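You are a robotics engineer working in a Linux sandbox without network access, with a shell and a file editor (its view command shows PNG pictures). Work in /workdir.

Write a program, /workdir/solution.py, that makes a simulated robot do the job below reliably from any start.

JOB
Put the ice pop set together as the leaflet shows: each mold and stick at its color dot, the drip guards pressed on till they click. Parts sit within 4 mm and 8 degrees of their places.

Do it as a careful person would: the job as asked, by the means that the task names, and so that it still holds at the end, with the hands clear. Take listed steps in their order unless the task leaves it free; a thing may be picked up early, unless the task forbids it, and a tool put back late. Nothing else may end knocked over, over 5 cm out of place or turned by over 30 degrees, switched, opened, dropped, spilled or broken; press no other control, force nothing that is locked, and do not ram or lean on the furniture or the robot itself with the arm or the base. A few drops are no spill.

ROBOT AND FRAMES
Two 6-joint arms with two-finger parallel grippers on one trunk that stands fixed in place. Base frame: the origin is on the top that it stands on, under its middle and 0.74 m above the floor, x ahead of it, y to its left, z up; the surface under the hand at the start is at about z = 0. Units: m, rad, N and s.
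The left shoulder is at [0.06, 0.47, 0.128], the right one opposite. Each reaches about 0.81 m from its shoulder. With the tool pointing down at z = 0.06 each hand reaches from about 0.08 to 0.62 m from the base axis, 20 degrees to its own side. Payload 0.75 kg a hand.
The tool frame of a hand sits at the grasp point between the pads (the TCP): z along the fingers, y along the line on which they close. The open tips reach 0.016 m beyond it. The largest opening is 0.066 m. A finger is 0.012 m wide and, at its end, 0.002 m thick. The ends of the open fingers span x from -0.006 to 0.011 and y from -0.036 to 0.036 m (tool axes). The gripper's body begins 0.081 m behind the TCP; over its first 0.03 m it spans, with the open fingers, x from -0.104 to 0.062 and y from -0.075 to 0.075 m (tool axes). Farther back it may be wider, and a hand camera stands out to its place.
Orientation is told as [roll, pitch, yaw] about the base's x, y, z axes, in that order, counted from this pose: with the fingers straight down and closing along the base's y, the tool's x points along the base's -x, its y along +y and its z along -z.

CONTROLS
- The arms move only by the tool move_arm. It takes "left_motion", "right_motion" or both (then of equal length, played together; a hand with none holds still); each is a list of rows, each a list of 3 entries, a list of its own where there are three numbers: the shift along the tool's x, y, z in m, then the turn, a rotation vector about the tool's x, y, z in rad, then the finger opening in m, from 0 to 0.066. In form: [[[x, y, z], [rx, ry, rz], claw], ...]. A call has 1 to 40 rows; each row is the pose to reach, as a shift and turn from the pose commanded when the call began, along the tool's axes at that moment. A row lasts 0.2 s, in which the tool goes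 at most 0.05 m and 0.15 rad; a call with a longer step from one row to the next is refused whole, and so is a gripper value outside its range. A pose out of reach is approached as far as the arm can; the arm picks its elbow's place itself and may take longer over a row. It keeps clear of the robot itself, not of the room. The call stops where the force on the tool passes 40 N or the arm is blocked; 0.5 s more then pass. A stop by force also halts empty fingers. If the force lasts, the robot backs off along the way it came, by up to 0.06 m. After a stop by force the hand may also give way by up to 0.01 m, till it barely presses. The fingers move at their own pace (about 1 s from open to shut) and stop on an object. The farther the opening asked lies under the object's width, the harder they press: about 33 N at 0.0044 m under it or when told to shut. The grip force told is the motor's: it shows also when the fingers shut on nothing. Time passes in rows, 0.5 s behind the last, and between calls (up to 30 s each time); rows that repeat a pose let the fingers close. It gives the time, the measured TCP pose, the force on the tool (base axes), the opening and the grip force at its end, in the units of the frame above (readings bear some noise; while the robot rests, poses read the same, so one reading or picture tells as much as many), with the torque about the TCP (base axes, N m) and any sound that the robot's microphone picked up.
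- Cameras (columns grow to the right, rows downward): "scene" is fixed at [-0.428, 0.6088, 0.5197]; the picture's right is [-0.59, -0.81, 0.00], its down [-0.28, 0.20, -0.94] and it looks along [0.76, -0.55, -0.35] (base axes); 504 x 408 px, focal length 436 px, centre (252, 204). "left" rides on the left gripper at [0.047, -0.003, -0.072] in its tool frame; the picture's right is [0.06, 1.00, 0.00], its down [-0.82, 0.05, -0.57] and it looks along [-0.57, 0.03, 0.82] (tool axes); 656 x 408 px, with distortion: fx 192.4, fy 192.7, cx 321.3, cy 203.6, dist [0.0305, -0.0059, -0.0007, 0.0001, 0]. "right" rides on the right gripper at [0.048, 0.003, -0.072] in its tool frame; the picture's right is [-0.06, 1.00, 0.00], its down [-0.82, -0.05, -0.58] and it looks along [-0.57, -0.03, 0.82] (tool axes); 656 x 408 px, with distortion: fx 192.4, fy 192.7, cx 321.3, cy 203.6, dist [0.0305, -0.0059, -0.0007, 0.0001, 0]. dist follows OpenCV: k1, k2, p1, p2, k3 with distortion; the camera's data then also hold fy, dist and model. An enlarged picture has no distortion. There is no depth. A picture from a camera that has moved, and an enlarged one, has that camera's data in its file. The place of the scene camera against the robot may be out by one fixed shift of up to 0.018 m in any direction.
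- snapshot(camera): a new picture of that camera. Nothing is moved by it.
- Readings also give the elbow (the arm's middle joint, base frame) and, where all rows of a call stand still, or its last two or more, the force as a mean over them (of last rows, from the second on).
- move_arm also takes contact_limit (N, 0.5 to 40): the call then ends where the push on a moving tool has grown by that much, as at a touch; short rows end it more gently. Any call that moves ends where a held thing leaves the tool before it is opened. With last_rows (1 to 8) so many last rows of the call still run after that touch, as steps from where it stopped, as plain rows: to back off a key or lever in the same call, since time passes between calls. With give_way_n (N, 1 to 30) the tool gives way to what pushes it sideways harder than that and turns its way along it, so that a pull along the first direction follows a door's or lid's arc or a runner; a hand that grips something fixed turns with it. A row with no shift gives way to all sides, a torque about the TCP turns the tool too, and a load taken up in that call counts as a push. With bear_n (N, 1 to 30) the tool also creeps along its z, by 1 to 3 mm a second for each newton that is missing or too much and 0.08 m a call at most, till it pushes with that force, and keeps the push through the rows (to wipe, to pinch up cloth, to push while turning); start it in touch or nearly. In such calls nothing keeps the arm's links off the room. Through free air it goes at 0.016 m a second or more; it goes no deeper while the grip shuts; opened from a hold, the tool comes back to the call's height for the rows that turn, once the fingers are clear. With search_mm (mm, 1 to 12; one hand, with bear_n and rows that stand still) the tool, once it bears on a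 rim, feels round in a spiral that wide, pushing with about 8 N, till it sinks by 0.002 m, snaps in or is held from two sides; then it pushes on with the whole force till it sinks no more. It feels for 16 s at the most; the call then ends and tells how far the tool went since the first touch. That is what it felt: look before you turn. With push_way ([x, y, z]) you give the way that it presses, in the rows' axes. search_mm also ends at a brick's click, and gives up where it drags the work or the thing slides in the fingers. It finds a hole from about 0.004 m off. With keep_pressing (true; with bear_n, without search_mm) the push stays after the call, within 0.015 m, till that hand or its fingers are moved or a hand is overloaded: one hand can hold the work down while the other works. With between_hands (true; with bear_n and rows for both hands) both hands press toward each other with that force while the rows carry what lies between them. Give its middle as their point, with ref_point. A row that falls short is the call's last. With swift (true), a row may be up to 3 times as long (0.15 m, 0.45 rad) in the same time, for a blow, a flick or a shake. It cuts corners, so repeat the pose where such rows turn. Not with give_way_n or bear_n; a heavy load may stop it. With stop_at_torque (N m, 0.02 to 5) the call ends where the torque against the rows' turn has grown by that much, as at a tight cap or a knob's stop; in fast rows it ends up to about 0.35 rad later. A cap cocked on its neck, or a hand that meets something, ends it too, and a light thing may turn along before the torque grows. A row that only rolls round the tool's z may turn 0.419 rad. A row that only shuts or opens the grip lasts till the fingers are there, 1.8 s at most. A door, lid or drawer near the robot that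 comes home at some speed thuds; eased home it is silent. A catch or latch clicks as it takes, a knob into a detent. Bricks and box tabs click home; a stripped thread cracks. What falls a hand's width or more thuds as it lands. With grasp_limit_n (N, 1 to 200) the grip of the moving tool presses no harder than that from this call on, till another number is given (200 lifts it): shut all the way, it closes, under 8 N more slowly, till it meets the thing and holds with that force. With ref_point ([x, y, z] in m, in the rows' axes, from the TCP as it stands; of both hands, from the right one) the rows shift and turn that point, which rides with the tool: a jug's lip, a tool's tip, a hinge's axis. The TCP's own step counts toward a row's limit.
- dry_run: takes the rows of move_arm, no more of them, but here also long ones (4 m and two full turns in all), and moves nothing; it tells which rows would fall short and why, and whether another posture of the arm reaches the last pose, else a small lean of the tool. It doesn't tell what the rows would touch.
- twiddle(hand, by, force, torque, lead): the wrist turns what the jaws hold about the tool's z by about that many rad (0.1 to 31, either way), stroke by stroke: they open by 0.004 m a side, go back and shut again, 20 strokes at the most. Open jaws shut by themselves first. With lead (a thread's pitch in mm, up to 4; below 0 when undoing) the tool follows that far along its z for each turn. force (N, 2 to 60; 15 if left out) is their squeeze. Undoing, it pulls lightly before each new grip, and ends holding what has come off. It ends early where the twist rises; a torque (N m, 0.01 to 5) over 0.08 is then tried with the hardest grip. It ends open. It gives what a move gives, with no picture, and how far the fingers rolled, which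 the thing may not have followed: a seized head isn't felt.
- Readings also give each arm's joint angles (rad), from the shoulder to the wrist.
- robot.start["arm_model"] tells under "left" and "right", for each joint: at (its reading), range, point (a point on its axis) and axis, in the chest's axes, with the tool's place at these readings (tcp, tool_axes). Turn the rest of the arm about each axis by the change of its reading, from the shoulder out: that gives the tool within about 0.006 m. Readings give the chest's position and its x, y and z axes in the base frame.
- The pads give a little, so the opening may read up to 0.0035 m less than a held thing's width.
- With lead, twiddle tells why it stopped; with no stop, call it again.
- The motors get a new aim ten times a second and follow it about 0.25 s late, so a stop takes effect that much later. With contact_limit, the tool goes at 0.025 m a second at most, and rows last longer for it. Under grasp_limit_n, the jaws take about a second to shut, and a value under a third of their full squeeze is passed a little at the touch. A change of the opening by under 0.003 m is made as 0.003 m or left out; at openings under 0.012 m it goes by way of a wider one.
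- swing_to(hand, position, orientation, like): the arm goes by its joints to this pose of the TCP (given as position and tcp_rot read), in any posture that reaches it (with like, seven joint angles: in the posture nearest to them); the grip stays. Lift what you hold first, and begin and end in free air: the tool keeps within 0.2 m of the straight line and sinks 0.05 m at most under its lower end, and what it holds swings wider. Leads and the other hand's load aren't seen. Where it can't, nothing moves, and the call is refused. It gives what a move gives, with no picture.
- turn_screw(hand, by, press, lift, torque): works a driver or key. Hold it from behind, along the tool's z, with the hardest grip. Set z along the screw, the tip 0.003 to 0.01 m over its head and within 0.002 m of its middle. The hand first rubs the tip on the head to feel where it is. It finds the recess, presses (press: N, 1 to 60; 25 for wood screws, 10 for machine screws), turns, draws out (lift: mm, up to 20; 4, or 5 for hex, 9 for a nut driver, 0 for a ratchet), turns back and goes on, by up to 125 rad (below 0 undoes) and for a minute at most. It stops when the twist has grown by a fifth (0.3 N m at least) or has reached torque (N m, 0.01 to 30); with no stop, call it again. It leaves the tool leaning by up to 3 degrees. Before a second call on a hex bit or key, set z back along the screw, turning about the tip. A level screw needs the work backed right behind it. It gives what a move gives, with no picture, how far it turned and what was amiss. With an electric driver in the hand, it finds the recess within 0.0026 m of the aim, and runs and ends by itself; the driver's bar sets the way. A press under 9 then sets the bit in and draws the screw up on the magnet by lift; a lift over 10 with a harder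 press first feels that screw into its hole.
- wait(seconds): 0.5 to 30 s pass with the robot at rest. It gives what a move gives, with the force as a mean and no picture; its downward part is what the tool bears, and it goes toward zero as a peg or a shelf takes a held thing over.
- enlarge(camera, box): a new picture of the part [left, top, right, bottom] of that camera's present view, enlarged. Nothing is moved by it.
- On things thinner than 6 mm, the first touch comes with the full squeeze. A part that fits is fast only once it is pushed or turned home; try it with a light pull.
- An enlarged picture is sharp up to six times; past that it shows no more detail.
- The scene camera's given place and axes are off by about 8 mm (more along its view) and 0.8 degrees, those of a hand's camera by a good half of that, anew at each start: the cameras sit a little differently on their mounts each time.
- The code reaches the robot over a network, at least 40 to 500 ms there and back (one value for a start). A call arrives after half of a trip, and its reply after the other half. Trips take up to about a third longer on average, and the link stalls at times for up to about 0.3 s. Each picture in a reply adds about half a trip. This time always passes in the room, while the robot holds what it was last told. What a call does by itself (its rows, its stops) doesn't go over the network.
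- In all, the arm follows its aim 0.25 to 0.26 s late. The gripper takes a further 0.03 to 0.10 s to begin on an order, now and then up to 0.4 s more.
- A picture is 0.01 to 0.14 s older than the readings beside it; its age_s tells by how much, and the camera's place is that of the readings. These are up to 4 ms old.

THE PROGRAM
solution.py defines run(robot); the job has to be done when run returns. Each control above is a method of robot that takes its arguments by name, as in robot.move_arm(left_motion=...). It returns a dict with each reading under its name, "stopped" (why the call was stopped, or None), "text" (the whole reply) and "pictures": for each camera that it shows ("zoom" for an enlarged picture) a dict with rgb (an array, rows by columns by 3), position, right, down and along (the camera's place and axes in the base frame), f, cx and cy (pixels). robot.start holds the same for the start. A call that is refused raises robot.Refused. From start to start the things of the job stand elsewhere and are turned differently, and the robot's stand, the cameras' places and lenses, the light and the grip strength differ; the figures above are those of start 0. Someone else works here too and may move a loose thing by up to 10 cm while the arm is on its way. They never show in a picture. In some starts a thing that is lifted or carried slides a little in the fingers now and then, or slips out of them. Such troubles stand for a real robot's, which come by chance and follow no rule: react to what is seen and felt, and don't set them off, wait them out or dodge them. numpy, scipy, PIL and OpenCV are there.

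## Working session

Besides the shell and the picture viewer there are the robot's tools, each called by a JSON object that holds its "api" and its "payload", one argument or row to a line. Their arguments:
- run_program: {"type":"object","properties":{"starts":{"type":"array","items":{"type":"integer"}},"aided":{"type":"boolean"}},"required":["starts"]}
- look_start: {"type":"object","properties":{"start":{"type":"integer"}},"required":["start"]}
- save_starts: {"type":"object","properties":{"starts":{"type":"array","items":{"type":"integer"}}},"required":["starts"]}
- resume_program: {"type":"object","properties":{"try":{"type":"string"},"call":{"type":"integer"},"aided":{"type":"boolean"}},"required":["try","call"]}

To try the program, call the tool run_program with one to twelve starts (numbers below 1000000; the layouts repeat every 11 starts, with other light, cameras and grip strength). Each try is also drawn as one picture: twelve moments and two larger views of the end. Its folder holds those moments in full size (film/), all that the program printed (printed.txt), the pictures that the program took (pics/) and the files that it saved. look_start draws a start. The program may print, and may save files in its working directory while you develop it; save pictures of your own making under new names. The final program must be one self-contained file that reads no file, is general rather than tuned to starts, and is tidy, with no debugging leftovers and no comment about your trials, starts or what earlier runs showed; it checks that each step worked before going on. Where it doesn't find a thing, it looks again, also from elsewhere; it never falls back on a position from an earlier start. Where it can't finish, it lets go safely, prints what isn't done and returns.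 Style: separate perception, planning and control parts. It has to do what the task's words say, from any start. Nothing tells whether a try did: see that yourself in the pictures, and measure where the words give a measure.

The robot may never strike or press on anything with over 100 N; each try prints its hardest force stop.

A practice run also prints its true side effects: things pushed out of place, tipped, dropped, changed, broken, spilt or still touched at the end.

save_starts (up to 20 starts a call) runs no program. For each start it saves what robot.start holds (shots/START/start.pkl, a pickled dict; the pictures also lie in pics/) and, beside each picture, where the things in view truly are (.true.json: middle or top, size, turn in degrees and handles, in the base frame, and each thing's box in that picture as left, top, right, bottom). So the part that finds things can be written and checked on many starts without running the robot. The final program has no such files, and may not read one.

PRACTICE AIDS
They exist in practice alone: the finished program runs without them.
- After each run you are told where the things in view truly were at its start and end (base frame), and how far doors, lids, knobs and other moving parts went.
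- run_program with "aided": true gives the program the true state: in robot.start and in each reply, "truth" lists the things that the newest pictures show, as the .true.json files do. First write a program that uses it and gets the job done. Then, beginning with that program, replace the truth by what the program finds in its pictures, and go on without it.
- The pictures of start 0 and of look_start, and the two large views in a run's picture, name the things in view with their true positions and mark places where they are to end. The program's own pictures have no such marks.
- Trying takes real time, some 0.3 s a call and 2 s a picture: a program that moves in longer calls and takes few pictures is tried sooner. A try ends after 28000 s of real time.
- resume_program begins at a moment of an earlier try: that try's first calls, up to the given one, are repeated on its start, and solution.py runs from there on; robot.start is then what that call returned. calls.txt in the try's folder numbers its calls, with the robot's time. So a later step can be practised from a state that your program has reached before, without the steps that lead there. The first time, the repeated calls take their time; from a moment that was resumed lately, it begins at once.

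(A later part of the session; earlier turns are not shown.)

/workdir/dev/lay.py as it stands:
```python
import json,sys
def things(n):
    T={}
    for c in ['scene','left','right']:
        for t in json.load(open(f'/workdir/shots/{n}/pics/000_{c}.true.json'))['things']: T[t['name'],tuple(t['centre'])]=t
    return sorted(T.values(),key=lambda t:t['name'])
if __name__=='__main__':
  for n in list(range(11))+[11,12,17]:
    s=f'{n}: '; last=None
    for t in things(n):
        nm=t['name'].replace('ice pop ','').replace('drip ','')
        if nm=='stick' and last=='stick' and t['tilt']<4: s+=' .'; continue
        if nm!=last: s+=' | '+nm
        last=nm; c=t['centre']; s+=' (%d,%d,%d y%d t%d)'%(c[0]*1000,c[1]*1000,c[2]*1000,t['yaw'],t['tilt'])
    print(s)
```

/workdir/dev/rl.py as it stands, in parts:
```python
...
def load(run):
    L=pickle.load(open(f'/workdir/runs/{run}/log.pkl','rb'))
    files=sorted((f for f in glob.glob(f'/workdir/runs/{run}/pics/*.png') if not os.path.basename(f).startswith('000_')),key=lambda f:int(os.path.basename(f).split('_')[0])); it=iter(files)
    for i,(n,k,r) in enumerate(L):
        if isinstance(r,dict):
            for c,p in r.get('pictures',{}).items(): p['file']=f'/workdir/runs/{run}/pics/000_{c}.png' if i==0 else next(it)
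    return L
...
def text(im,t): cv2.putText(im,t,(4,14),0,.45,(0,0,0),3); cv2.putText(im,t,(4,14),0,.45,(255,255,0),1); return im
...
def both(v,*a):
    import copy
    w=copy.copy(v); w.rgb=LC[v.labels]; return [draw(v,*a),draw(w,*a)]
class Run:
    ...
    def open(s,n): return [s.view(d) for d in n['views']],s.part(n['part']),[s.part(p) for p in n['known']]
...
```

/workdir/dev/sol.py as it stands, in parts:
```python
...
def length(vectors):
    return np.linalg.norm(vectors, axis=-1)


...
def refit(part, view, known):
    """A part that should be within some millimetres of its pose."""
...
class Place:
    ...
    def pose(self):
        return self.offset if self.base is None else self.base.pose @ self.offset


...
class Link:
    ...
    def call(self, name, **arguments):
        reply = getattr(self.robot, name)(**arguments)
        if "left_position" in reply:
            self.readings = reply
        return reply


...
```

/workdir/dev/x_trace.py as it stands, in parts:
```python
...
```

```bash
cd /workdir/dev; cat rl.py trace_hooks.py x_trace.py; wc -l sim.py
```

```text
import pickle, numpy as np, cv2, os, glob, sol as S
np.set_printoptions(precision=3,suppress=True,linewidth=170)
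def load(run):
    L=pickle.load(open(f'/workdir/runs/{run}/log.pkl','rb'))
    files=sorted((f for f in glob.glob(f'/workdir/runs/{run}/pics/*.png') if not os.path.basename(f).startswith('000_')),key=lambda f:int(os.path.basename(f).split('_')[0])); it=iter(files)
    for i,(n,k,r) in enumerate(L):
        if isinstance(r,dict):
            for c,p in r.get('pictures',{}).items(): p['file']=f'/workdir/runs/{run}/pics/000_{c}.png' if i==0 else next(it)
    return L
def picture(run,L,i,cam=None):
    ps=L[i][2]['pictures']; cam=cam or list(ps)[0]; p=dict(ps[cam])
    p['rgb']=np.ascontiguousarray(cv2.imread(p['file'])[...,::-1]); return p
def pinhole(p):
    if 'dist' not in p: return p
    K=np.array([[p['f'],0,p['cx']-.5],[0,p['fy'],p['cy']-.5],[0,0,1]]); f=p['f']*1.25
    K2=np.array([[f,0,327.5],[0,f,f*1.02-.5],[0,0,1]])
    m=cv2.initUndistortRectifyMap(K,np.array(p['dist']),None,K2,(656,408),cv2.CV_32FC1)
    q={k:v for k,v in p.items() if k not in('dist','fy')}; q.update(rgb=cv2.remap(p['rgb'],*m,cv2.INTER_CUBIC,borderMode=cv2.BORDER_REPLICATE),f=f,cx=328,cy=f*1.02); return q
from scipy.spatial.transform import Rotation
def readpose(r,h): return S.make_pose(Rotation.from_euler('xyz',r[h+'_tcp_rot']).as_matrix(),r[h+'_position'])@S.POINTING_DOWN
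def joints_of(r,h):
    a=S.Arm.__new__(S.Arm); a.side=h; a.link=type('L',(),dict(readings=r)); return a.joints()
def dataset(run,byread=True):
    L=load(run); st=L[0][2]; cal={h:S.Calibration(h,S.invert(readpose(st,h))@S.camera_pose(st['pictures'][h]),S.Palette()) for h in S.SIDES}; V=[]; last=st; truth={}
    for i,(n,k,r) in enumerate(L):
        if not isinstance(r,dict): continue
        if 'left_position' in r: last=r
        for t in r.get('truth') or []: truth[t['name'],tuple(t['centre'])]=t
        if n in('snapshot','enlarge') and k['camera']!='scene':
            h=k['camera']; p=pinhole(picture(run,L,i)); v=S.View(p,cal[h],joints_of(last,h) if byread else S.solve_joints(h,S.camera_pose(p)@S.invert(cal[h].mount)),last[h+'_opening']); v.zoom=n=='enlarge'; v.index=i; v.side=h; V.append(v)
    return cal,V,list(truth.values())
def draw(v,items,scale=1,crop=None,mask=True):
    im=v.rgb.copy()
    if mask:
        c,_=cv2.findContours(v.free,cv2.RETR_LIST,cv2.CHAIN_APPROX_NONE); cv2.drawContours(im,c,-1,(0,255,255),1)
    im=cv2.resize(im,None,fx=scale,fy=scale,interpolation=cv2.INTER_CUBIC); allu=[]
    for sh,T in items:
        tc=S.invert(v.camera)@T; i,o=sh.edges_seen(S.invert(tc)[:3,3]); u=(v.pixels(S.place_points(tc,sh.points[i]))+.5)*scale-.5; allu.append(u)
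        for a in u:
            if np.abs(a).max()<1e4: cv2.circle(im,tuple(np.round(a*16).astype(int)),14,(255,0,255),-1,cv2.LINE_AA,4)
    if crop:
        u=np.vstack(allu); c=((u.min(0)+u.max(0))/2).astype(int); w,h=crop; x=int(np.clip(c[0]-w//2,0,max(0,im.shape[1]-w))); y=int(np.clip(c[1]-h//2,0,max(0,im.shape[0]-h))); im=im[y:y+h,x:x+w]
    return np.ascontiguousarray(im)
def text(im,t): cv2.putText(im,t,(4,14),0,.45,(0,0,0),3); cv2.putText(im,t,(4,14),0,.45,(255,255,0),1); return im
def calibrated_dataset(run):
    cal,V,truth=dataset(run,False); e=pickle.load(open(f'/workdir/runs/{run}/notes.pkl','rb'))[-1]
    for h in cal: cal[h].adopt(e[h])
    for v in V: v.update()
    return cal,V,truth
LC=np.array([(0,0,0),(40,40,40),(255,0,255),(90,160,130),(170,130,60),(255,255,255),(255,0,0),(255,140,0),(0,255,0),(0,80,255)],np.uint8)
def survey_dataset(run):
    cal,V,truth=dataset(run,False); e,T=pickle.load(open(f'/workdir/dev/cal_{run}.pkl','rb'))
    for h in cal: cal[h].adopt(e[h])
    for v in V: v.update()
    st=[t for t in truth if t['name']=='ice pop stand'][0]
    return cal,V,truth,T,T@S.invert(S.shift(*st['centre'])@S.turn(2,st['yaw']*S.DEG))
def mapimage(scene,scale=3):
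    g=scene.ground; im=np.zeros(g.bare.shape+(3,),np.uint8); im[g.inward>0]=(120,120,120); im[g.bare>0]=(90,170,130); im[g.tall<0]=(255,80,80); im[(g.tall<0)&(g.inward<0)]=(90,0,0)
    im[S.cells_under(g.boards,0)]=(190,150,80); im[S.cells_under([b for b in S.FIXED_BLOCKS if b.pose[2,3]<.1],0)]=0
    for p in scene.parts: im[S.cells_under(p.blocks(),0)]=LC[p.colour]
    return cv2.resize(np.ascontiguousarray(im[::-1,::-1][20:230,30:330]),None,fx=scale,fy=scale,interpolation=cv2.INTER_NEAREST)
def both(v,*a):
    import copy
    w=copy.copy(v); w.rgb=LC[v.labels]; return [draw(v,*a),draw(w,*a)]
class Run:
    """a traced real run: notes with their views and parts, rebuilt with the present code"""
    def __init__(s,run):
        s.run=run=os.path.basename(sorted(glob.glob(f'/workdir/runs/{run}*'))[0]); s.L=load(run); s.notes=pickle.load(open(f'/workdir/runs/{run}/notes.pkl','rb')); st=s.L[0][2]
        s.mount={h:S.invert(readpose(st,h))@S.camera_pose(st['pictures'][h]) for h in S.SIDES}
    def view(s,d):
        pal=S.Palette(); pal.table,pal.white=d['table'],d['white']
        v=S.View(picture(s.run,s.L,d['call']),S.Calibration(d['side'],s.mount[d['side']],pal,d['errors']),d['joints'],d['opening']); v.call=d['call']; return v
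    def part(s,p): return S.Part({x.name:x for x in (S.STAND,S.MOLD,S.GUARD,S.STICK)}[p[0]],*p[1:])
    def open(s,n): return [s.view(d) for d in n['views']],s.part(n['part']),[s.part(p) for p in n['known']]
    def at(s,call,kind=None,name=None): return [n for n in s.notes if n['call']==call and kind in(None,n['kind']) and name in(None,n['part'][0])]
    def truth(s,call,name): return [t for t in s.L[call][2].get('truth') or [] if name in t['name']]
def install(S,clock):
    import numpy as np, time
    G=S if isinstance(S,dict) else vars(S)
    def wrap(owner,name,text):
        old=owner[name] if isinstance(owner,dict) else getattr(owner,name)
        def new(*a,**k):
            t=time.time(); r=old(*a,**k); m=text(r,*a,**k)
            if m: print('%4.0f'%clock()+(' #%d'%(len(G['REC'].log)-1) if 'REC' in G else ''),m,'(%.1fs)'%(time.time()-t) if time.time()-t>1.5 and name not in('calibrate','map_table','lower','press') else '',flush=True)
            return r
        if isinstance(owner,dict): owner[name]=new
        else: setattr(owner,name,new)
    mm=lambda v:' '.join('%.0f'%(1000*x) for x in v); mm1=lambda v:' '.join('%.1f'%(1000*x) for x in v)
    tilt=lambda p:np.degrees(np.arccos(np.clip(p[2,2],-1,1)))
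    fq=lambda f:'q%.2f f%.2f a%.2f%s n%.0f'%(f.quality,f.filled,f.agreement,' c%.2f'%f.covered if f.covered else '',f.support)
    d=G['describe']
    wrap(G['Scout'],'map_table',lambda r,s:'mapped %d views'%len(s.views))
    wrap(G['Finder'],'identify',lambda r,s,sup,spot:'identify %s at %s: %s tilt %.0f %s views %d'%(d(s.shape,s.colour),mm(spot),mm(r.pose[:3,3]),tilt(r.pose),fq(r),len(s.views)))
    wrap(G,'sight_stand',lambda r,*a,**k:'  stand '+fq(r))
    wrap(G,'calibrate',lambda r,c,s:len(s)%7==0 and '  misfits '+' '.join('%.1f'%x.misfit for x in s))
    wrap(G['Planner'],'next_transfer',lambda r,s,shape:r and 'plan %s slot %d %s w%.0f grasp-tilt %.0f cost %.1f %s'%(d(shape,r.part.colour),r.slot,r.side,r.width*1000,180-tilt(r.grasp),r.cost,'via '+mm(r.rest.pose[:3,3]) if r.rest else ''))
    def change(a,b): t=G['to_twist'](G['invert'](a)@b); return mm1(t[:3])+' deg '+' '.join('%.1f'%x for x in np.degrees(t[3:]))
    wrap(G,'fit_in_hand',lambda r,v,p,*a:'  in hand %s d %s'%(fq(r),change(p.pose,r.pose)))
    wrap(G,'refit',lambda r,p,*a,**k:'  refit %s %s d %s'%(d(p.shape,p.colour),fq(r),change(p.pose,r.pose)))
    wrap(G['Arm'],'press',lambda r,s,m:'  press %s %s force %s'%(s.side,r,s.read('wrist_force')))
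    wrap(G['Arm'],'grip',lambda r,s,o:None)
    def pack(p): return (p.shape.name,p.colour,p.pose.copy(),p.slot)
    def vpack(v): c=v.calibration; return dict(call=v.call,side=c.side,joints=v.joints,opening=v.opening,errors=c.errors.copy(),table=c.palette.table,white=c.palette.white)
    def note(kind,r,views,part,known,**k):
        if 'REC' in G: G['REC'].notes.append(dict(kind=kind,pose=r.pose,q=r.quality,views=[vpack(v) for v in views],part=part,known=[pack(p) for p in known],call=len(G['REC'].log)-1,**k))
    wrap(G['Arm'],'look',lambda r,*a,**k:setattr(r,'call',len(G['REC'].log)-1 if 'REC' in G else 0))
    wrap(G,'fit_in_hand',lambda r,v,p,pads,known,*a,**k:note('hand',r,[v],pack(p),known,pads=pads))
    wrap(G,'refit',lambda r,p,v,known,*a,**k:note('refit',r,[v],pack(p),known))
    wrap(G['Finder'],'identify',lambda r,s,sup,spot:note('identify',r,s.views,(s.shape.name,s.colour,G['shift'](*spot),None),s.known,sup=sup[G['length'](sup[:,:2]-spot[:2])<.08]))
def _clock():
    for n,k,r in REC.log[::-1]:
        if isinstance(r,dict) and 'clock' in r: return r['clock']
    return 0
import builtins as _bi
def print(*a,**k):
    t=' '.join(map(str,a))
    with open('trace.txt','a') as f: f.write(t+'\n')
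    if t.startswith(('Not done','The ice','calls')): _bi.print(t[:300])
    elif t.startswith('Trouble'): _bi.print('#%d'%(len(REC.log)-1),t[9:90])
_run0=run
def run(robot):
    install(globals(),_clock)
    _run0(robot)
168 sim.py
```

```bash
cd /workdir/dev; export OMP_NUM_THREADS=1 OPENBLAS_NUM_THREADS=1; sed -i 's/base=dict(S.P); S.P.update({k:eval(v) for k,v in (x.split(.=.) for x in opt.split(.,.) if x)}); //; /S.P.update(base)/d' t60.py; cat > t65.py <<'E'
"""refit regression on recorded notes"""
import sys,glob,os,pickle,rl,numpy as np
from sol import *
rows=[]
for run in sys.argv[2:]:
    R=rl.Run(run)
    for n in R.notes:
        if n['kind']!='refit': continue
        (v,),p,kn=R.open(n); f=refit(p,v,kn)
        rows.append(dict(run=run,call=n['call'],name=p.shape.name,fixed=p.fixed,colour=p.colour,oq=n['q'],q=f.quality,f=f.filled,n=f.support,d=length(f.pose[:3,3]-n['pose'][:3,3])))
pickle.dump(rows,open('out/t65_%s.pkl'%sys.argv[1],'wb'))
E
(python t65.py a 022_start0 022_start1 022_start2 022_start3 022_start4 022_start5 023_start6 023_start7 023_start8 & python t65.py b 023_start9 023_start10 023_start11 023_start12 023_start13 023_start14 023_start15 023_start16 023_start18; wait); python - <<'E'
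import pickle,numpy as np
rows=pickle.load(open('out/t65_a.pkl','rb'))+pickle.load(open('out/t65_b.pkl','rb'))
for name in sorted({r['name'] for r in rows}):
  for fx in (0,1):
    rs=[r for r in rows if r['name']==name and r['fixed']==fx]
    if rs: print(name,fx,len(rs),'old',np.percentile([r['oq'] for r in rs],[1,5,50]).round(2),'new',np.percentile([r['q'] for r in rs],[1,5,50]).round(2),'fill',np.percentile([r['f'] for r in rs],[1,5,50]).round(2),'d',(1000*np.percentile([r['d'] for r in rs],[50,95])).round(1))
for r in rows:
    if r['q']<.58 or r['f']<.45: print(r['run'],r['call'],r['name'],r['colour'],int(r['fixed']),'oq %.2f q %.2f f %.2f n %.0f'%(r['oq'],r['q'],r['f'],r['n']))
E
```

```text
drip guard 0 65 old [0.48 0.73 0.9 ] new [0.48 0.71 0.9 ] fill [0.03 0.6  0.95] d [0.2 0.5]
drip guard 1 178 old [0.65 0.68 0.86] new [0.65 0.68 0.86] fill [0.88 0.92 0.99] d [0. 0.]
mold 0 171 old [0.62 0.83 0.91] new [0.58 0.76 0.84] fill [0.36 0.62 0.94] d [0.7 1.8]
mold 1 122 old [0.77 0.79 0.88] new [0.74 0.77 0.87] fill [0.46 0.5  0.79] d [0.  0.5]
stand 1 316 old [0.58 0.81 0.91] new [0.58 0.81 0.91] fill [0.75 0.8  0.93] d [0. 0.]
stick 0 55 old [0.49 0.75 0.91] new [0.32 0.74 0.92] fill [0.03 0.67 0.89] d [0.2 2.1]
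stick 1 99 old [0.58 0.68 0.89] new [0.62 0.72 0.89] fill [0.81 0.86 0.96] d [0.  0.6]
022_start0 354 drip guard 5 0 oq 0.45 q 0.45 f 0.03 n 90
022_start0 550 stick 6 0 oq 0.71 q 0.54 f 0.40 n 31
022_start2 240 mold 7 1 oq 0.90 q 0.90 f 0.44 n 78
023_start8 253 mold 9 0 oq 0.88 q 0.83 f 0.40 n 97
023_start8 331 mold 9 0 oq 0.62 q 0.59 f 0.33 n 67
023_start9 309 mold 7 0 oq 0.83 q 0.75 f 0.37 n 86
023_start10 250 mold 9 0 oq 0.47 q 0.40 f 0.58 n 54
023_start12 388 stick 7 0 oq 0.52 q 0.41 f 0.03 n 23
023_start14 691 drip guard 5 0 oq 0.50 q 0.50 f 0.03 n 102
023_start14 990 stand 5 1 oq 0.53 q 0.53 f 0.88 n 44
023_start14 1286 stick 7 0 oq 0.45 q 0.22 f 0.03 n 10
023_start14 1344 stick 7 1 oq 0.57 q 0.56 f 0.94 n 23
023_start15 414 mold 9 0 oq 0.62 q 0.56 f 0.19 n 64
```

```bash
cd /workdir/dev; export OMP_NUM_THREADS=1 OPENBLAS_NUM_THREADS=1; cat > t66.py <<'E'
"""t66.py run:call[:name] ... overlay + labels of refit"""
import sys,rl,numpy as np,cv2
from sol import *
ims=[]
for a in sys.argv[1:]:
    run,call,*nm=a.split(':'); R=rl.Run(run); n=[n for n in R.at(int(call),'refit') if not nm or nm[0] in n['part'][0]][-1]
    (v,),p,kn=R.open(n); f=refit(p,v,kn)
    x=rl.both(v,[(p.shape,f.pose)],1,(300,240)); rl.text(x[0],'%s q%.2f f%.2f'%(a[4:],f.quality,f.filled)); ims.append(np.vstack(x))
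rows=[np.hstack(ims[i:i+5]+[0*ims[0]]*(5-len(ims[i:i+5]))) for i in range(0,len(ims),5)]
cv2.imwrite('/workdir/pics/a.png',np.vstack(rows)[...,::-1])
E
python t66.py 023_start8:331 023_start9:309 023_start15:414 023_start8:253 022_start2:240 023_start12:388 023_start14:1286 023_start14:990:stand 023_start14:1344 022_start0:550
```

```text
(no output)
```

View /workdir/pics/a.png

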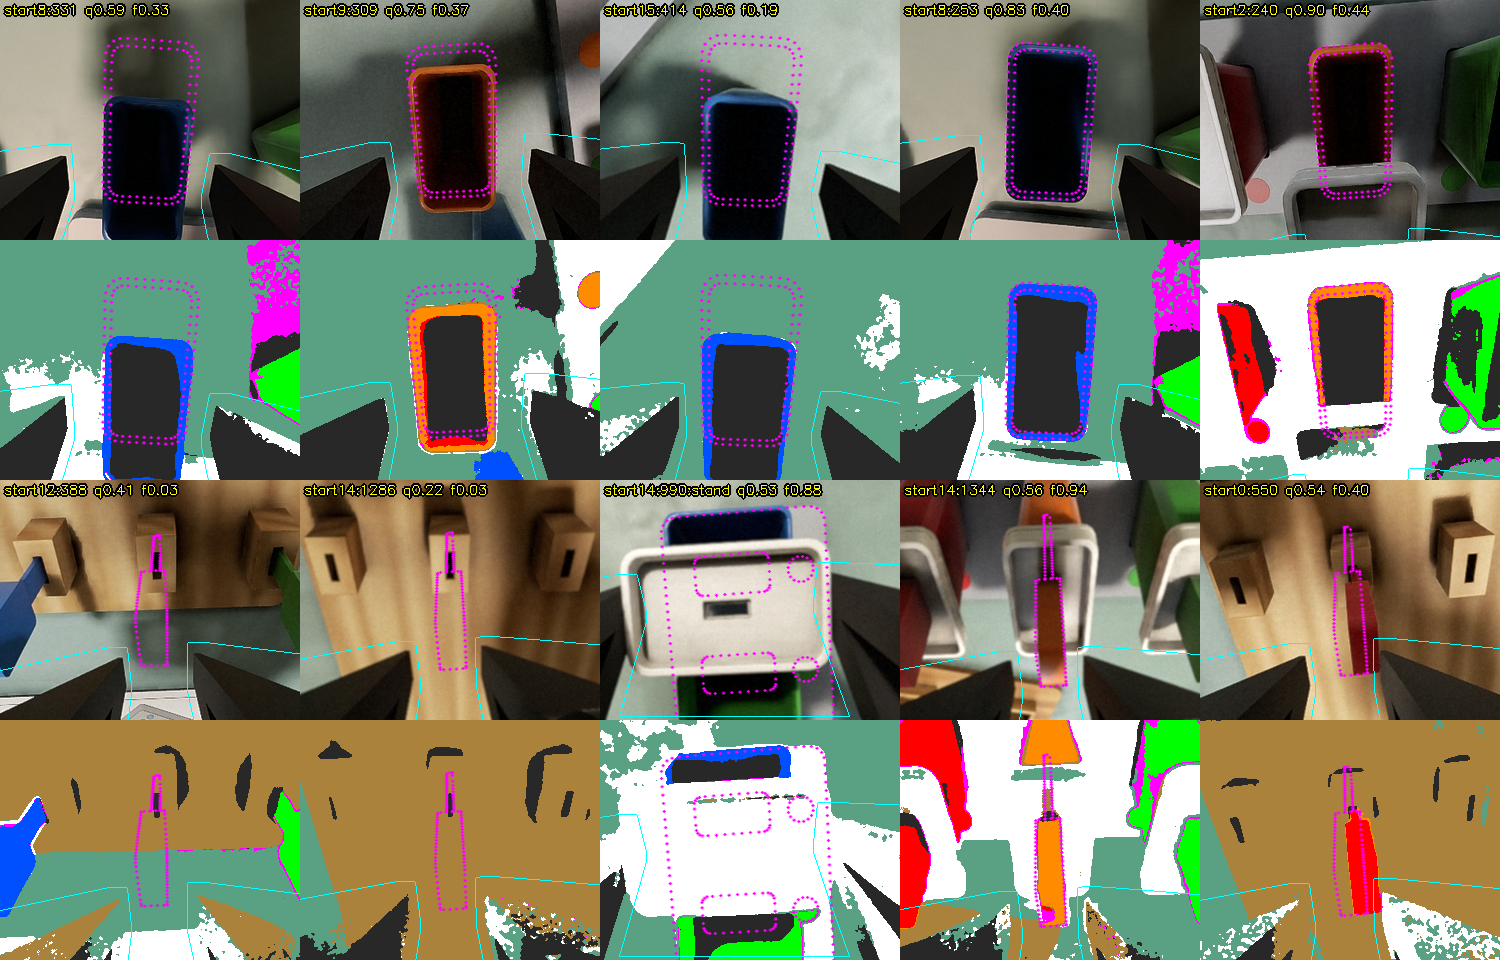

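```bash
cd /workdir/runs; for r in 022_start* 023_start*; do echo "$r: $(grep -c . $r/trace.txt) lines; $(grep Trouble $r/trace.txt | sed -E 's/Trouble: the //; s/(red|orange|green|blue|left|right) //; s/\.$//' | cut -c1-38 | sort | uniq -c | awk '{$1=$1};1' | tr '\n' ';') t=$(grep -E '^ *[0-9]+ #' $r/trace.txt | tail -1 | cut -c1-12)"; done
```

```text
022_start0: 234 lines; 1 drip guard is not where it was;1 mold is not in line;1 part does not go in;2 stick is not in line; t=1306 #586   
022_start1: 176 lines;  t=1038 #487   
022_start2: 194 lines; 1 mold is not in line;1 stick does not sit right;2 stick is not in line; t= 952 #453   
022_start3: 176 lines; 2 stick is not in line; t=1095 #432   
022_start4: 166 lines; 2 stick is not in line; t= 868 #422   
022_start5: 182 lines; 3 mold is not in line;1 part does not go in; t= 957 #468   
023_start10: 198 lines; 4 arm stopped: out of reach;1 mold is not in line;1 mold is not where it was;1 stick is not in line; t=1096 #510   
023_start11: 223 lines; 1 drip guard is not in line;3 stick does not sit right;1 stick is not in line; t=1561 #600   
023_start12: 175 lines; 1 stick is not where it was; t= 948 #468   
023_start13: 213 lines; 1 mold does not sit right;6 mold is not in line; t=1182 #539   
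023_start14: 464 lines; 1 drip guard is not where it was;1 mold is not where it was;1 stand is not where it was;1 stand is nowhere to be seen;1 stick does not sit right;1 stick is not in line;1 stick is not where it was; t=3875 #1346  
023_start15: 333 lines; 6 mold does not sit right;8 mold is not in line;1 mold is not where it was;8 part does not go in;2 stand is nowhere to be seen; t=1192 #569   
023_start16: 188 lines; 1 drip guard is not in line;1 mold is not in line;1 stick does not sit right;1 stick is not in line; t= 962 #473   
023_start18: 172 lines; 25 arm stopped: out of reach; t=1084 #441   
023_start6: 122 lines; 10 arm has no free way;2 mold does not sit right;1 mold is not in line; t= 575 #250   
023_start7: 166 lines; 25 arm stopped: out of reach; t=1126 #431   
023_start8: 262 lines; 8 mold is not in line;1 mold is not where it was;10 part does not go in;2 stick is not in line; t=1451 #747   
023_start9: 181 lines; 7 arm has no free way;2 mold does not sit right;1 mold is not in line;1 mold is not where it was;14 part does not go in; t= 937 #471   
```

```bash
cd /workdir/dev; cat sim.py | cut -c1-260
```

```text
"""offline stand-in: kinematics with play, ray-cast pictures, collision reports. usage: sim.py start [key=value...]"""
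import pickle, sys, time, numpy as np, cv2, sol as S
from sol import shift, turn, invert, X, Y, Z, MM, DEG, place_points, length
from lay import things
from scipy.spatial import ConvexHull
from scipy.spatial.transform import Rotation
np.set_printoptions(precision=3,suppress=True,linewidth=170)
class Refused(Exception): pass
RGB={S.WHITE:(215,215,212),S.RED:(190,35,35),S.ORANGE:(235,120,30),S.GREEN:(60,160,50),S.BLUE:(35,100,200),S.WOOD:(200,155,100),S.DARK:(22,22,22)}
def planes(c): return np.unique(ConvexHull(c).equations.round(6),axis=0)
def bcorners(b): return np.vstack([S.rounded_outline(b.half[0],b.half[1],max(b.radius,1e-4),z,3) for z in(-b.half[2],b.half[2])])
def inrect(p,hx,hy,r): 
    x,y=np.abs(p[:,0])-hx+r,np.abs(p[:,1])-hy+r; return np.hypot(np.maximum(x,0),np.maximum(y,0))<=r
class Sim:
    Refused=Refused
    def __init__(s,n,seed=0,move=0,slip=0,slide=0,jitter=0):
        s.rng=rng=np.random.default_rng(n+1000*seed); s.opt=dict(move=move,slip=slip,slide=slide)
        st=pickle.load(open(f'/workdir/shots/{n%11}/start.pkl','rb')); s.r={k:v for k,v in st.items() if k!='pictures'}; s.start=st
        s.room=shift(-.115,-.18)@turn(Z,41*DEG) if n%11==6 else np.eye(4); T=things(n%11); s.parts=[]; s.fixed=[]; s.dots=[S.RED,S.ORANGE,S.GREEN,S.BLUE]
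        if n%11==6: T.append(dict(name='mold board',centre=[-.02,.168,.012],yaw=-49,tilt=0))
        cols={k:list(rng.permutation(s.dots)) for k in('mold','stick')}
        for t in T:
            nm=t['name'].split()[-1]; c=np.array(t['centre']); P=shift(*c)@turn(Z,t['yaw']*DEG); F=shift(*c[:2])@turn(Z,t['yaw']*DEG)
            if nm=='stand':
                if jitter: P=shift(*rng.normal(0,.01,2))@P@turn(Z,rng.uniform(-.3,.3)+np.pi*rng.integers(2))
                s.stand=S.Part(S.STAND,S.WHITE,P); s.parts.append(s.stand)
            elif nm=='mold':
                O=[P@turn(X if 0.02<c[2]<.024 and t['tilt']==88 else Y,t['tilt']*DEG*g) for g in rng.permutation([-1,1])]
                if 60<t['tilt']<85: b=[np.array(u['centre']) for u in T if ('stand' if n%11==10 else 'mold board') in u['name']][0]; O.sort(key=lambda o:o[:2,2]@(c-b)[:2])
                s.parts.append(S.Part(S.MOLD,cols[nm].pop(),O[0]))
            elif nm=='guard':
                b=[np.array(u['centre']) for u in T if 'stick board' in u['name']][0]
                s.parts.append(S.Part(S.GUARD,S.WHITE,max((P@turn(Y if t['tilt']>25 else X,t['tilt']*DEG*g) for g in (-1,1)),key=lambda o:o[:2,2]@(c-b)[:2])))
            elif nm=='stick': s.parts.append(S.Part(S.STICK,cols[nm].pop(),P)); s.fixed.append((S.Block(F@shift(z=.0215),(.013,.013,.0215)),S.WOOD))
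            elif nm=='leaflet': s.leaflet=(F,np.array([(x,y,z) for x in(-.21,.21) for y,z in((-.0965,0),(.0965,0),(0,.265))]))
            elif t['name']=='mold board':
                s.fixed+=[(S.Block(F@shift(z=.004),(.085,.105,.004),.01),S.WOOD)]+[(S.Block(F@h,(.0175,.0285,.012)),S.WOOD) for h in S.MOLD_HOLDERS]
            else: s.fixed.append((S.Block(F@shift(z=.004),(.12,.1,.004),.01),S.WOOD))
        s.fixed+=[(b,S.DARK) for b in S.FIXED_BLOCKS]; s.solids=[(b.pose,bcorners(b),planes(bcorners(b)),c) for b,c in s.fixed]+[(*s.leaflet,planes(s.leaflet[1]),S.WHITE)]
        s.cmd={}; s.q={}; s.cal={}; s.open={}; s.held={}; s.slack={}
        for h in S.SIDES:
            s.cmd[h]=S.make_pose(Rotation.from_euler('xyz',s.r[h+'_tcp_rot']).as_matrix(),s.r[h+'_position'])@S.POINTING_DOWN
            s.q[h]=np.array(s.r[h+'_joint angles'])[[0,1,3,4,5,6]]*S.JOINT_SIGNS[h]; s.slack[h]=s.q[h].copy(); s.open[h]=.066; s.held[h]=None
            s.cal[h]=S.Calibration(h,invert(s.cmd[h])@S.camera_pose(st['pictures'][h]),None,rng.normal(0,.8,18)*S.Calibration.SPREAD*np.r_[[1]*12,[.3]*6])
        s.clock=0; s.pics=0; s.calls=0; s.hits={}; s.clicked=set(); s.force={h:0 for h in S.SIDES}; s.moved=0; s.spent=0; s.last=[]
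    def say(s,*a): print('   [sim %4.0f]'%s.clock,*a)
    def reply(s,**k):
        for h in S.SIDES:
            q=s.q[h]; T=S.tool_pose(h,q); s.r[h+'_joint angles']=list(np.insert(q*S.JOINT_SIGNS[h],2,0).round(3)); s.r[h+'_position']=list(T[:3,3].round(4)); s.r[h+'_tcp_rot']=list(Rotation.from_matrix((T@S.POINTING_DOWN)[:3,:3]).as_euler('xyz'))
            s.r[h+'_opening']=s.open[h]; s.r[h+'_wrist_force']=[0,0,s.force[h]+4]
        s.calls+=1; s.clock+=.8; return {**s.r,'text':'','stopped':None,**k}
    def swing_to(s,hand,position,orientation,like):
        s.cmd[hand]=S.make_pose(Rotation.from_euler('xyz',orientation).as_matrix(),position)@S.POINTING_DOWN; s.drive(hand,s.cmd[hand]); return s.reply()
    def drive(s,h,T):
        c=S.solve_joints(h,T)
        if not np.all((c>np.array([-3.05,-1.81,.03,-3.05,-1.83,-3.05]))&(c<np.array([3.05,1.22,3.1,3.05,2.199,3.05]))): return False
        if min(b.distance(place_points(T,S.OPEN_FINGERS)).min() for b in S.KEEP_OUT[:2])<-.004: return False
        g=S.gravity_load(h,s.q[h]); half=1e-3*(np.array([2.4,8,6,1.7,2.2,3])+np.array([0,1.5,0,0,0,0])*np.abs(g)); c=c-1e-3*(np.array([0,-2,-3,0,1,0])+np.array([0,-3.6,0,-14,-2,0])*g)
        s.slack[h]=np.clip(s.slack[h],c-half,c+half); s.q[h]=s.slack[h]+s.rng.normal(0,2e-4,6); s.force[h]=0; return True
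    def tool(s,h): return s.cal[h].tool(s.q[h])
    def hit(s,what,d):
        if d<-.0003 and d<s.hits.get(what,0)-.001: s.say('HIT',what,'%.1f mm'%(d*1000))
        s.hits[what]=min(d,s.hits.get(what,0))
    def collide(s,h):
        T=s.tool(h); sp=S.hand_spheres(s.open[h]); H=place_points(T,sp[:,:3]); held=s.held[h] and s.held[h][0]; sets=[('hand',H)]
        if held: held.pose=T@s.held[h][1]; sets.append(('load',place_points(held.pose,np.vstack([held.shape.filling,held.shape.corners[::4]]))))
        o=[x for x in S.SIDES if x!=h][0]; heard=''
        for nm,P in sets:
            s.hit(f'{h} {nm} table',P[:,2].min()); s.hit(f'{h} {nm} wall',(.81-place_points(invert(s.room),P)[:,0]).min())
            L=s.solids[-1]; s.hit(f'{h} {nm} leaflet',(place_points(invert(L[0]),P)@L[2][:,:3].T+L[2][:,3]).max(1).min())
            for i,b in enumerate([b for b,c in s.fixed]+S.arm_blocks(s.cal[o],s.q[o])):
                if nm=='load' and length(held.pose[:2,3]-s.held[h][2][:2])<.004: continue
                if length(b.pose[:3,3]-T[:3,3])<.3+length(b.half): s.hit(f'{h} {nm} block{i}',b.distance(P).min())
            for p in s.parts:
                if p is held or length(p.pose[:3,3]-T[:3,3])>.3: continue
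                Q=place_points(invert(p.pose),P)
                if nm=='load':
                    if p.shape is S.STAND and held.shape is S.MOLD: Q=Q[~np.any([inrect(Q-(x,S.SLOT_Y,0),.012,.023,.002) for x in S.SLOT_X],0)]
                    if p.shape is S.MOLD: Q=Q[~inrect(Q,.012,.023,.002)]
                    if p.shape is S.GUARD: Q=Q[~(inrect(Q,.0027,.0072,1e-4)|(inrect(Q,.0156,.0266,.004)&(Q[:,2]>.0005)))]
                elif p.shape is S.GUARD and not held and s.open[h]<.015:
                    ins=inrect(Q,.0156,.0266,.004); d=S.TRAY_FLOOR-Q[ins,2].min(initial=1); Q=Q[~ins]
                    if d>0:
                        J=S.jacobian(h,s.q[h],(S.tool_pose(h,s.q[h])@S.TIPS)[:3,3])[2]; F=d/(J@(J/S.Arm.STIFFNESS)); s.q[h]=s.q[h]+J/S.Arm.STIFFNESS*F; s.force[h]=F
                        if F>22 and p not in s.clicked: s.clicked.add(p); heard='snap'; p.pose=shift(z=-.001)@p.pose
                        return heard
                if len(Q): s.hit(f'{h} {nm} {S.describe(p.shape,p.colour)}',min((Q@pl[:,:3].T+pl[:,3]).max(1).min() for pl in p.shape.planes))
        return heard
    def seat(s,p):
        for x in S.SLOT_X:
            T=s.stand.pose@shift(x,S.SLOT_Y,{S.MOLD:.0395,S.GUARD:.0875,S.STICK:.076}[p.shape])
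            if length(T[:2,3]-p.pose[:2,3])<.008 and p.pose[2,2]>.9 and p.pose[2,3]-T[2,3]<.04: return T
    def fall(s,p,scatter):
        for k in range(200):
            axis,ang=S.STEPS[p.shape].rests[s.rng.integers(len(S.STEPS[p.shape].rests))] if p.shape is not S.GUARD else (X,180*s.rng.integers(2))
            P=shift(*(p.pose[:2,3]+s.rng.normal(0,scatter+.0005*k,2)))@turn(Z,s.rng.uniform(0,7))@p.shape.resting(turn(axis,ang*DEG)); C=place_points(P,np.vstack([p.shape.corners,p.shape.filling]))
            if all(b.distance(C).min()>.003 for b in [b for b,c in s.fixed]+[b for o in s.parts if o is not p for b in o.blocks()]) and place_points(invert(s.leaflet[0]),C)[:,1].max()<-.1+(np.abs(place_points(invert(s.leaflet[0]),C)[:,0]).min()>.22): p.pose=P;
    def fingers(s,h,want):
        if s.held[h]:
            if want>s.open[h]+.003:
                p=s.held[h][0]; s.held[h]=None; T=s.seat(p); s.open[h]=want
                if T is not None: d=invert(T)@p.pose; s.say('seated',S.describe(p.shape,p.colour),(d[:3,3]*1000).round(1),'tilt %.1f'%np.degrees(np.arccos(min(1,d[2,2])))); p.pose=T@shift(d[0,3],d[1,3])@turn(Z,S.heading_of(d))
                else: low=place_points(p.pose,p.shape.corners)[:,2].min(); s.say('rested',S.describe(p.shape,p.colour),p.pose[:3,3],'low %.1f tilt %.0f'%(low*1000,np.degrees(np.arccos(min(1,p.pose[2,2]))))); p.pose=shift(z=-low)@p.pose
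            return
        if want<s.open[h]:
            T=s.tool(h)
            for p in s.parts[0:]:
                if p.shape is S.STAND: continue
                L=invert(T)@p.pose; B=place_points(invert(L),np.stack(S.combinations(np.linspace(-.003,.01,5),np.linspace(-.5,.5,67)*s.open[h],[.008,.012,.015]),-1))
                ins=np.any([(B@pl[:,:3].T+pl[:,3]).max(1)<0 for pl in p.shape.planes],0)
                if ins.any():
                    y=place_points(L,B[ins])[:,1]; w=np.ptp(y)
                    if want<w:
                        k=np.argmax(np.abs(L[1,:3])); a=L[:3,k]*np.sign(L[1,k]); fix=S.from_twist(np.r_[0,0,0,np.cross(a,[0,1,0])]); off=(y.max()+y.min())/2
                        s.held[h]=(p,S.PAD@fix@shift(0,-off)@invert(S.PAD)@L,p.pose[:3,3].copy()); s.open[h]=w; s.say(h,'grips',S.describe(p.shape,p.colour),p.pose[:3,3],'w %.0f off %.1f lean %.0f'%(w*1000,off*1000,np.degrees(np.arccos(-T[2,2])))); return
        s.open[h]=float(np.clip(want,s.open[h]-.015,s.open[h]+.015)) if s.stepwise else want
    def move_arm(s,**k):
        t0=time.time(); h=[h for h in S.SIDES if h+'_motion' in k][0]; rows=k[h+'_motion']; assert 0<len(rows)<=40; base=s.cmd[h]; out={}; s.stepwise=len(rows)>1
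        for r in rows:
            T=base@S.from_twist(r[0]+r[1]); d,a=S.apart(s.cmd[h],T); assert d<=.05 and a<=.15 and 0<=r[2]<=.066,(d,a,r); s.cmd[h]=T; s.clock+=.2
            if not s.drive(h,T): out['text']='short by'; s.say('short'); break
            s.fingers(h,r[2]); out['heard']=s.collide(h) or out.get('heard')
            if s.held[h] and d>.003 and s.held[h][0].pose[2,3]>s.held[h][2][2]+.03:
                p,L,c=s.held[h]
                if s.rng.random()<s.opt['slide'] and s.seat(p) is None: s.held[h]=(p,shift(z=-0)@S.PAD@shift(s.rng.normal(0,.001),0,abs(s.rng.normal(0,.002)))@turn(Y,s.rng.normal(0,.1))@invert(S.PAD)@L,c); s.say('slides')
                if s.rng.random()<s.opt['slip']: s.held[h]=None; s.fall(p,.02); s.open[h]=0; s.say('SLIPS',S.describe(p.shape,p.colour),p.pose[:3,3]); out['stopped']='left the tool'; break
            if not s.held[h] and s.moved<s.opt['move']:
                for p in s.parts:
                    if p.shape is not S.STAND and length(p.pose[:3,3]-s.tool(h)[:3,3])<.09 and s.seat(p) is None and p.shape is not S.STICK and s.rng.random()<.1: s.moved+=1; s.fall(p,.05); s.say('MOVED',S.describe(p.shape,p.colour),p.pose[:3,3])
        s.spent+=time.time()-t0; return s.reply(**out)
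    def enlarge(s,camera,box):
        t0=time.time(); h=camera; k=656/(box[2]-box[0]); f=192.4*k; cx,cy=(321.3-box[0])*k,(203.6-box[1])*k; C=s.cal[h].camera(s.q[h]); o=C[:3,3]
        u,v=np.meshgrid((np.arange(656)+.5-cx)/f,(np.arange(408)+.5-cy)/f); D=(np.stack([u,v,np.ones_like(u)],-1)@C[:3,:3].T).astype(np.float32)
        with np.errstate(all='ignore'):
            depth=np.where(D[...,2]<0,-o[2]/D[...,2],9); R=invert(s.room); P=(o+D*depth[...,None])@R[:3,:3].T+R[:3,3]; top=(np.abs(P[...,0]-.28)<.4)&(np.abs(P[...,1])<.625)
            im=np.where(top[...,None],(135,158,143),(170,150,125)).astype(np.float32); depth=np.where(top,depth,9); im[(P[...,0]>.81)]=(175,168,160)
            fing=[(s.tool(h),c,planes(c),S.DARK,None) for c in(S.finger_corners(s.open[h],g) for g in(-1,1))]
            for T,c,pl,col,sh in [(*x,None) for x in s.solids]+fing+[(p.pose,c,pl,p.colour,(p.shape,i)) for p in s.parts for i,(c,pl) in enumerate(zip(p.shape.pieces,p.shape.planes))]:
                q=place_points(invert(C)@T,c)
                if q[:,2].max()<.003: continue
                px=f*q[:,:2]/np.maximum(q[:,2:],.003)+(cx,cy); x0,y0=np.clip(px.min(0)-1,0,(656,408)).astype(int); x1,y1=np.clip(px.max(0)+2,0,(656,408)).astype(int)
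                if x1<=x0 or y1<=y0: continue
                d=D[y0:y1,x0:x1]@T[:3,:3].astype(np.float32); e=(o-T[:3,3])@T[:3,:3]; den=d@pl[:,:3].T.astype(np.float32); t=-(pl[:,:3]@e+pl[:,3]).astype(np.float32)/den
                tin=np.where(den<0,t,-9); i=tin.argmax(-1); tin=tin.max(-1); m=(tin<np.where(den>0,t,9).min(-1))&(tin>0)&(tin<depth[y0:y1,x0:x1])
                n=pl[i[m],:3]; colr=np.array(RGB[col],float)*(.68+.32*(n@T[:3,:3].T@np.array([.4,.3,.86])))[:,None]; p=e+d[m]*tin[m][:,None]; up=n[:,2]>.99
                if sh and sh[0] is S.STAND:
                    colr*=.85
                    for x,dc in zip(S.SLOT_X,s.dots): colr[up&inrect(p-(x,S.SLOT_Y,0),.012,.023,.0045)]*=.5; colr[up&inrect(p-(x,S.DOT_Y,0),.0078,.0078,.0078)]=RGB[dc]
                if sh and sh[0] is S.MOLD: colr[up&inrect(p,.012,.023,.0035)]*=.4
                if sh==(S.GUARD,0):
                    w=up&inrect(p,.0156,.0266,.0044); p2=p+d[m]*(-.0076/d[m][:,2:]); fl=inrect(p2,.0154,.0265,.0044); colr[w&~fl]*=.7; colr[w&fl]*=.88; colr[w&inrect(p2,.0027,.0072,.0005)]*=.3
                im[y0:y1,x0:x1][m]=colr; depth[y0:y1,x0:x1][m]=tin[m]
        im=np.clip(cv2.GaussianBlur(im,(0,0),.8)+s.rng.normal(0,1.5,im.shape),0,255).astype(np.uint8); N=S.tool_pose(h,s.q[h])@s.cal[h].mount
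        s.pics+=1; s.clock+=2.3; s.last=s.last[-11:]+[im]; s.spent+=time.time()-t0
        return dict(pictures=dict(zoom=dict(rgb=im,f=f,cx=cx,cy=cy,position=N[:3,3],right=N[:3,0],down=N[:3,1],along=N[:3,2])))
    def report(s):
        good=0
        for p in s.parts:
            if p.shape is not S.STAND and s.seat(p) is not None and S.sits(p.pose,s.seat(p),.004,8*DEG):
                i=np.argmin(np.abs(S.SLOT_X-(invert(s.stand.pose)@p.pose)[0,3])); good+=(p in s.clicked) if p.shape is S.GUARD else p.colour==s.dots[i]
        return 'RESULT good %d/12 clock %.0f pics %d calls %d hits %s'%(good,s.clock,s.pics,s.calls,{k:round(v*1000,1) for k,v in s.hits.items() if v<-.0003})
if __name__=='__main__':
    import trace_hooks
    sim=Sim(int(sys.argv[1]),**{a.split('=')[0]:eval(a.split('=')[1]) for a in sys.argv[2:]}); t=time.time(); trace_hooks.install(S,lambda:sim.clock)
    try: S.run(sim)
    finally:
        print(sim.report(),'real %.0f s (sim %.0f)'%(time.time()-t,sim.spent)); from plot import grid
        grid([cv2.resize(i,None,fx=.55,fy=.55) for i in sim.last],4,'/workdir/pics/sim.png')
```

```bash
cd /workdir/dev; export OMP_NUM_THREADS=1 OPENBLAS_NUM_THREADS=1; cat t54.py | cut -c1-240; ls -la out/t54_*; cat t51.py | cut -c1-240
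```

```text
"""in-hand chain with the present code on the recorded looks: t54.py kind runs..."""
from holds import *
import sys,time
def gauge(R,n,T):
    "estimated and true stand near this look"
    st=[m for m in R.notes if m['kind']=='refit' and m['part'][0]=='stand' and m['call']<=n['call']]
    if not st or n['call']-st[-1]['call']>14 or st[-1]['n']<60 if st and 'n' in st[-1] else not st: return None
    for c in range(n['call'],0,-1):
        t=R.truth(c,'stand') if isinstance(R.L[c][2],dict) else []
        if t: return levelled(st[-1]['pose'],.009)[:3,3]-t[0]['centre']
def chain(R,h):
    (v,),part,known=R.open(h['refit']); f=refit(part,v,known); g=invert(f.pose)@v.calibration.tool(h['joints']); out=[]; last=h['grip']
    for n in h['looks']:
        if any(nm=='move_arm' and k.get(h['side']+'_motion',[[0,0,0]])[-1][2]>0 for nm,k,_ in R.L[h['grip']:n['call']]): break
        (v,),part,known=R.open(n); T=v.calibration.tool(v.joints); part.pose=T@invert(g); t0=time.time()
        fit=fit_in_hand(v,part,T@PAD,known); d=to_twist(invert(T@PAD)@fit.pose@g@PAD); g=invert(fit.pose)@T
        out.append((n,v,part,known,fit,d,time.time()-t0))
    return f,out
if __name__=='__main__':
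    rows=[]
    for run in runs(*sys.argv[2:]):
        R=rl.Run(run)
        for h in holds(R):
            if sys.argv[1] not in h['name']: continue
            f,out=chain(R,h)
            for i,(n,v,part,known,fit,d,dt) in enumerate(out):
                t=near(R,n['call'],h['name'],fit.pose[:3,3]); G=gauge(R,n,None)
                if t is None: continue
                G=np.full(3,np.nan) if G is None else G*(1,1,0); err=lambda P:np.r_[(P[:3,3]-t['centre']-G)[:2]*1000,(P[2,3]-t['centre'][2])*1000,np.degrees(np.arccos(P[2,2]))-t['tilt']]
                rows.append(dict(run=run,call=n['call'],i=i,lean=np.degrees(np.arcsin((invert(fit.pose)@n['pads'])[2,0])),w=v.opening,new=err(fit.pose),old=err(n['pose']),q=fit.quality,oq=n['q'],c=fit.covered,f=fit.filled,d=d,dt=dt,foot=foo
    pickle.dump(rows,open('out/t54_%s%s.pkl'%(sys.argv[1][:4],sys.argv[2]),'wb'))
-rw-r--r-- 1 agent agent 112974 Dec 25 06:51 out/t54_mold022.pkl
-rw-r--r-- 1 agent agent 112601 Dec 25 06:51 out/t54_mold023_start1.pkl
import rl,sys,numpy as np,re
from sol import *
np.set_printoptions(precision=3,suppress=True,linewidth=200)
for run in sys.argv[1:]:
    L=rl.load(run); seen=[]
    for i,(n,k,r) in enumerate(L):
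        if isinstance(r,dict) and 'short by' in r.get('text',''):
            side='left' if 'left_motion' in k else 'right'
            q=np.array(r[side+'_joint angles'])[[0,1,3,4,5,6]]*JOINT_SIGNS[side]
            if any(np.abs(q-s).max()<.05 for s in seen): continue
            seen.append(q); T=tool_pose(side,q); out=[]
            for nm,pts in [('fingers',OPEN_FINGERS)]+[(nm,box_surface(b,.005)) for nm,b in zip('rail camera motor bracket wrist'.split(),HAND_BOXES)]:
                P=place_points(T,pts); rr=length(P[:,:2]-SHOULDER[side][:2]); j=np.argmin(rr); out.append('%s r%.0f z%.0f'%(nm,1000*rr[j],1000*P[j,2]))
            print(run,i,q,'|',' '.join(out),re.search(r'\(row \d+: ([^)]*)\)',r['text'])[1][:60])
```

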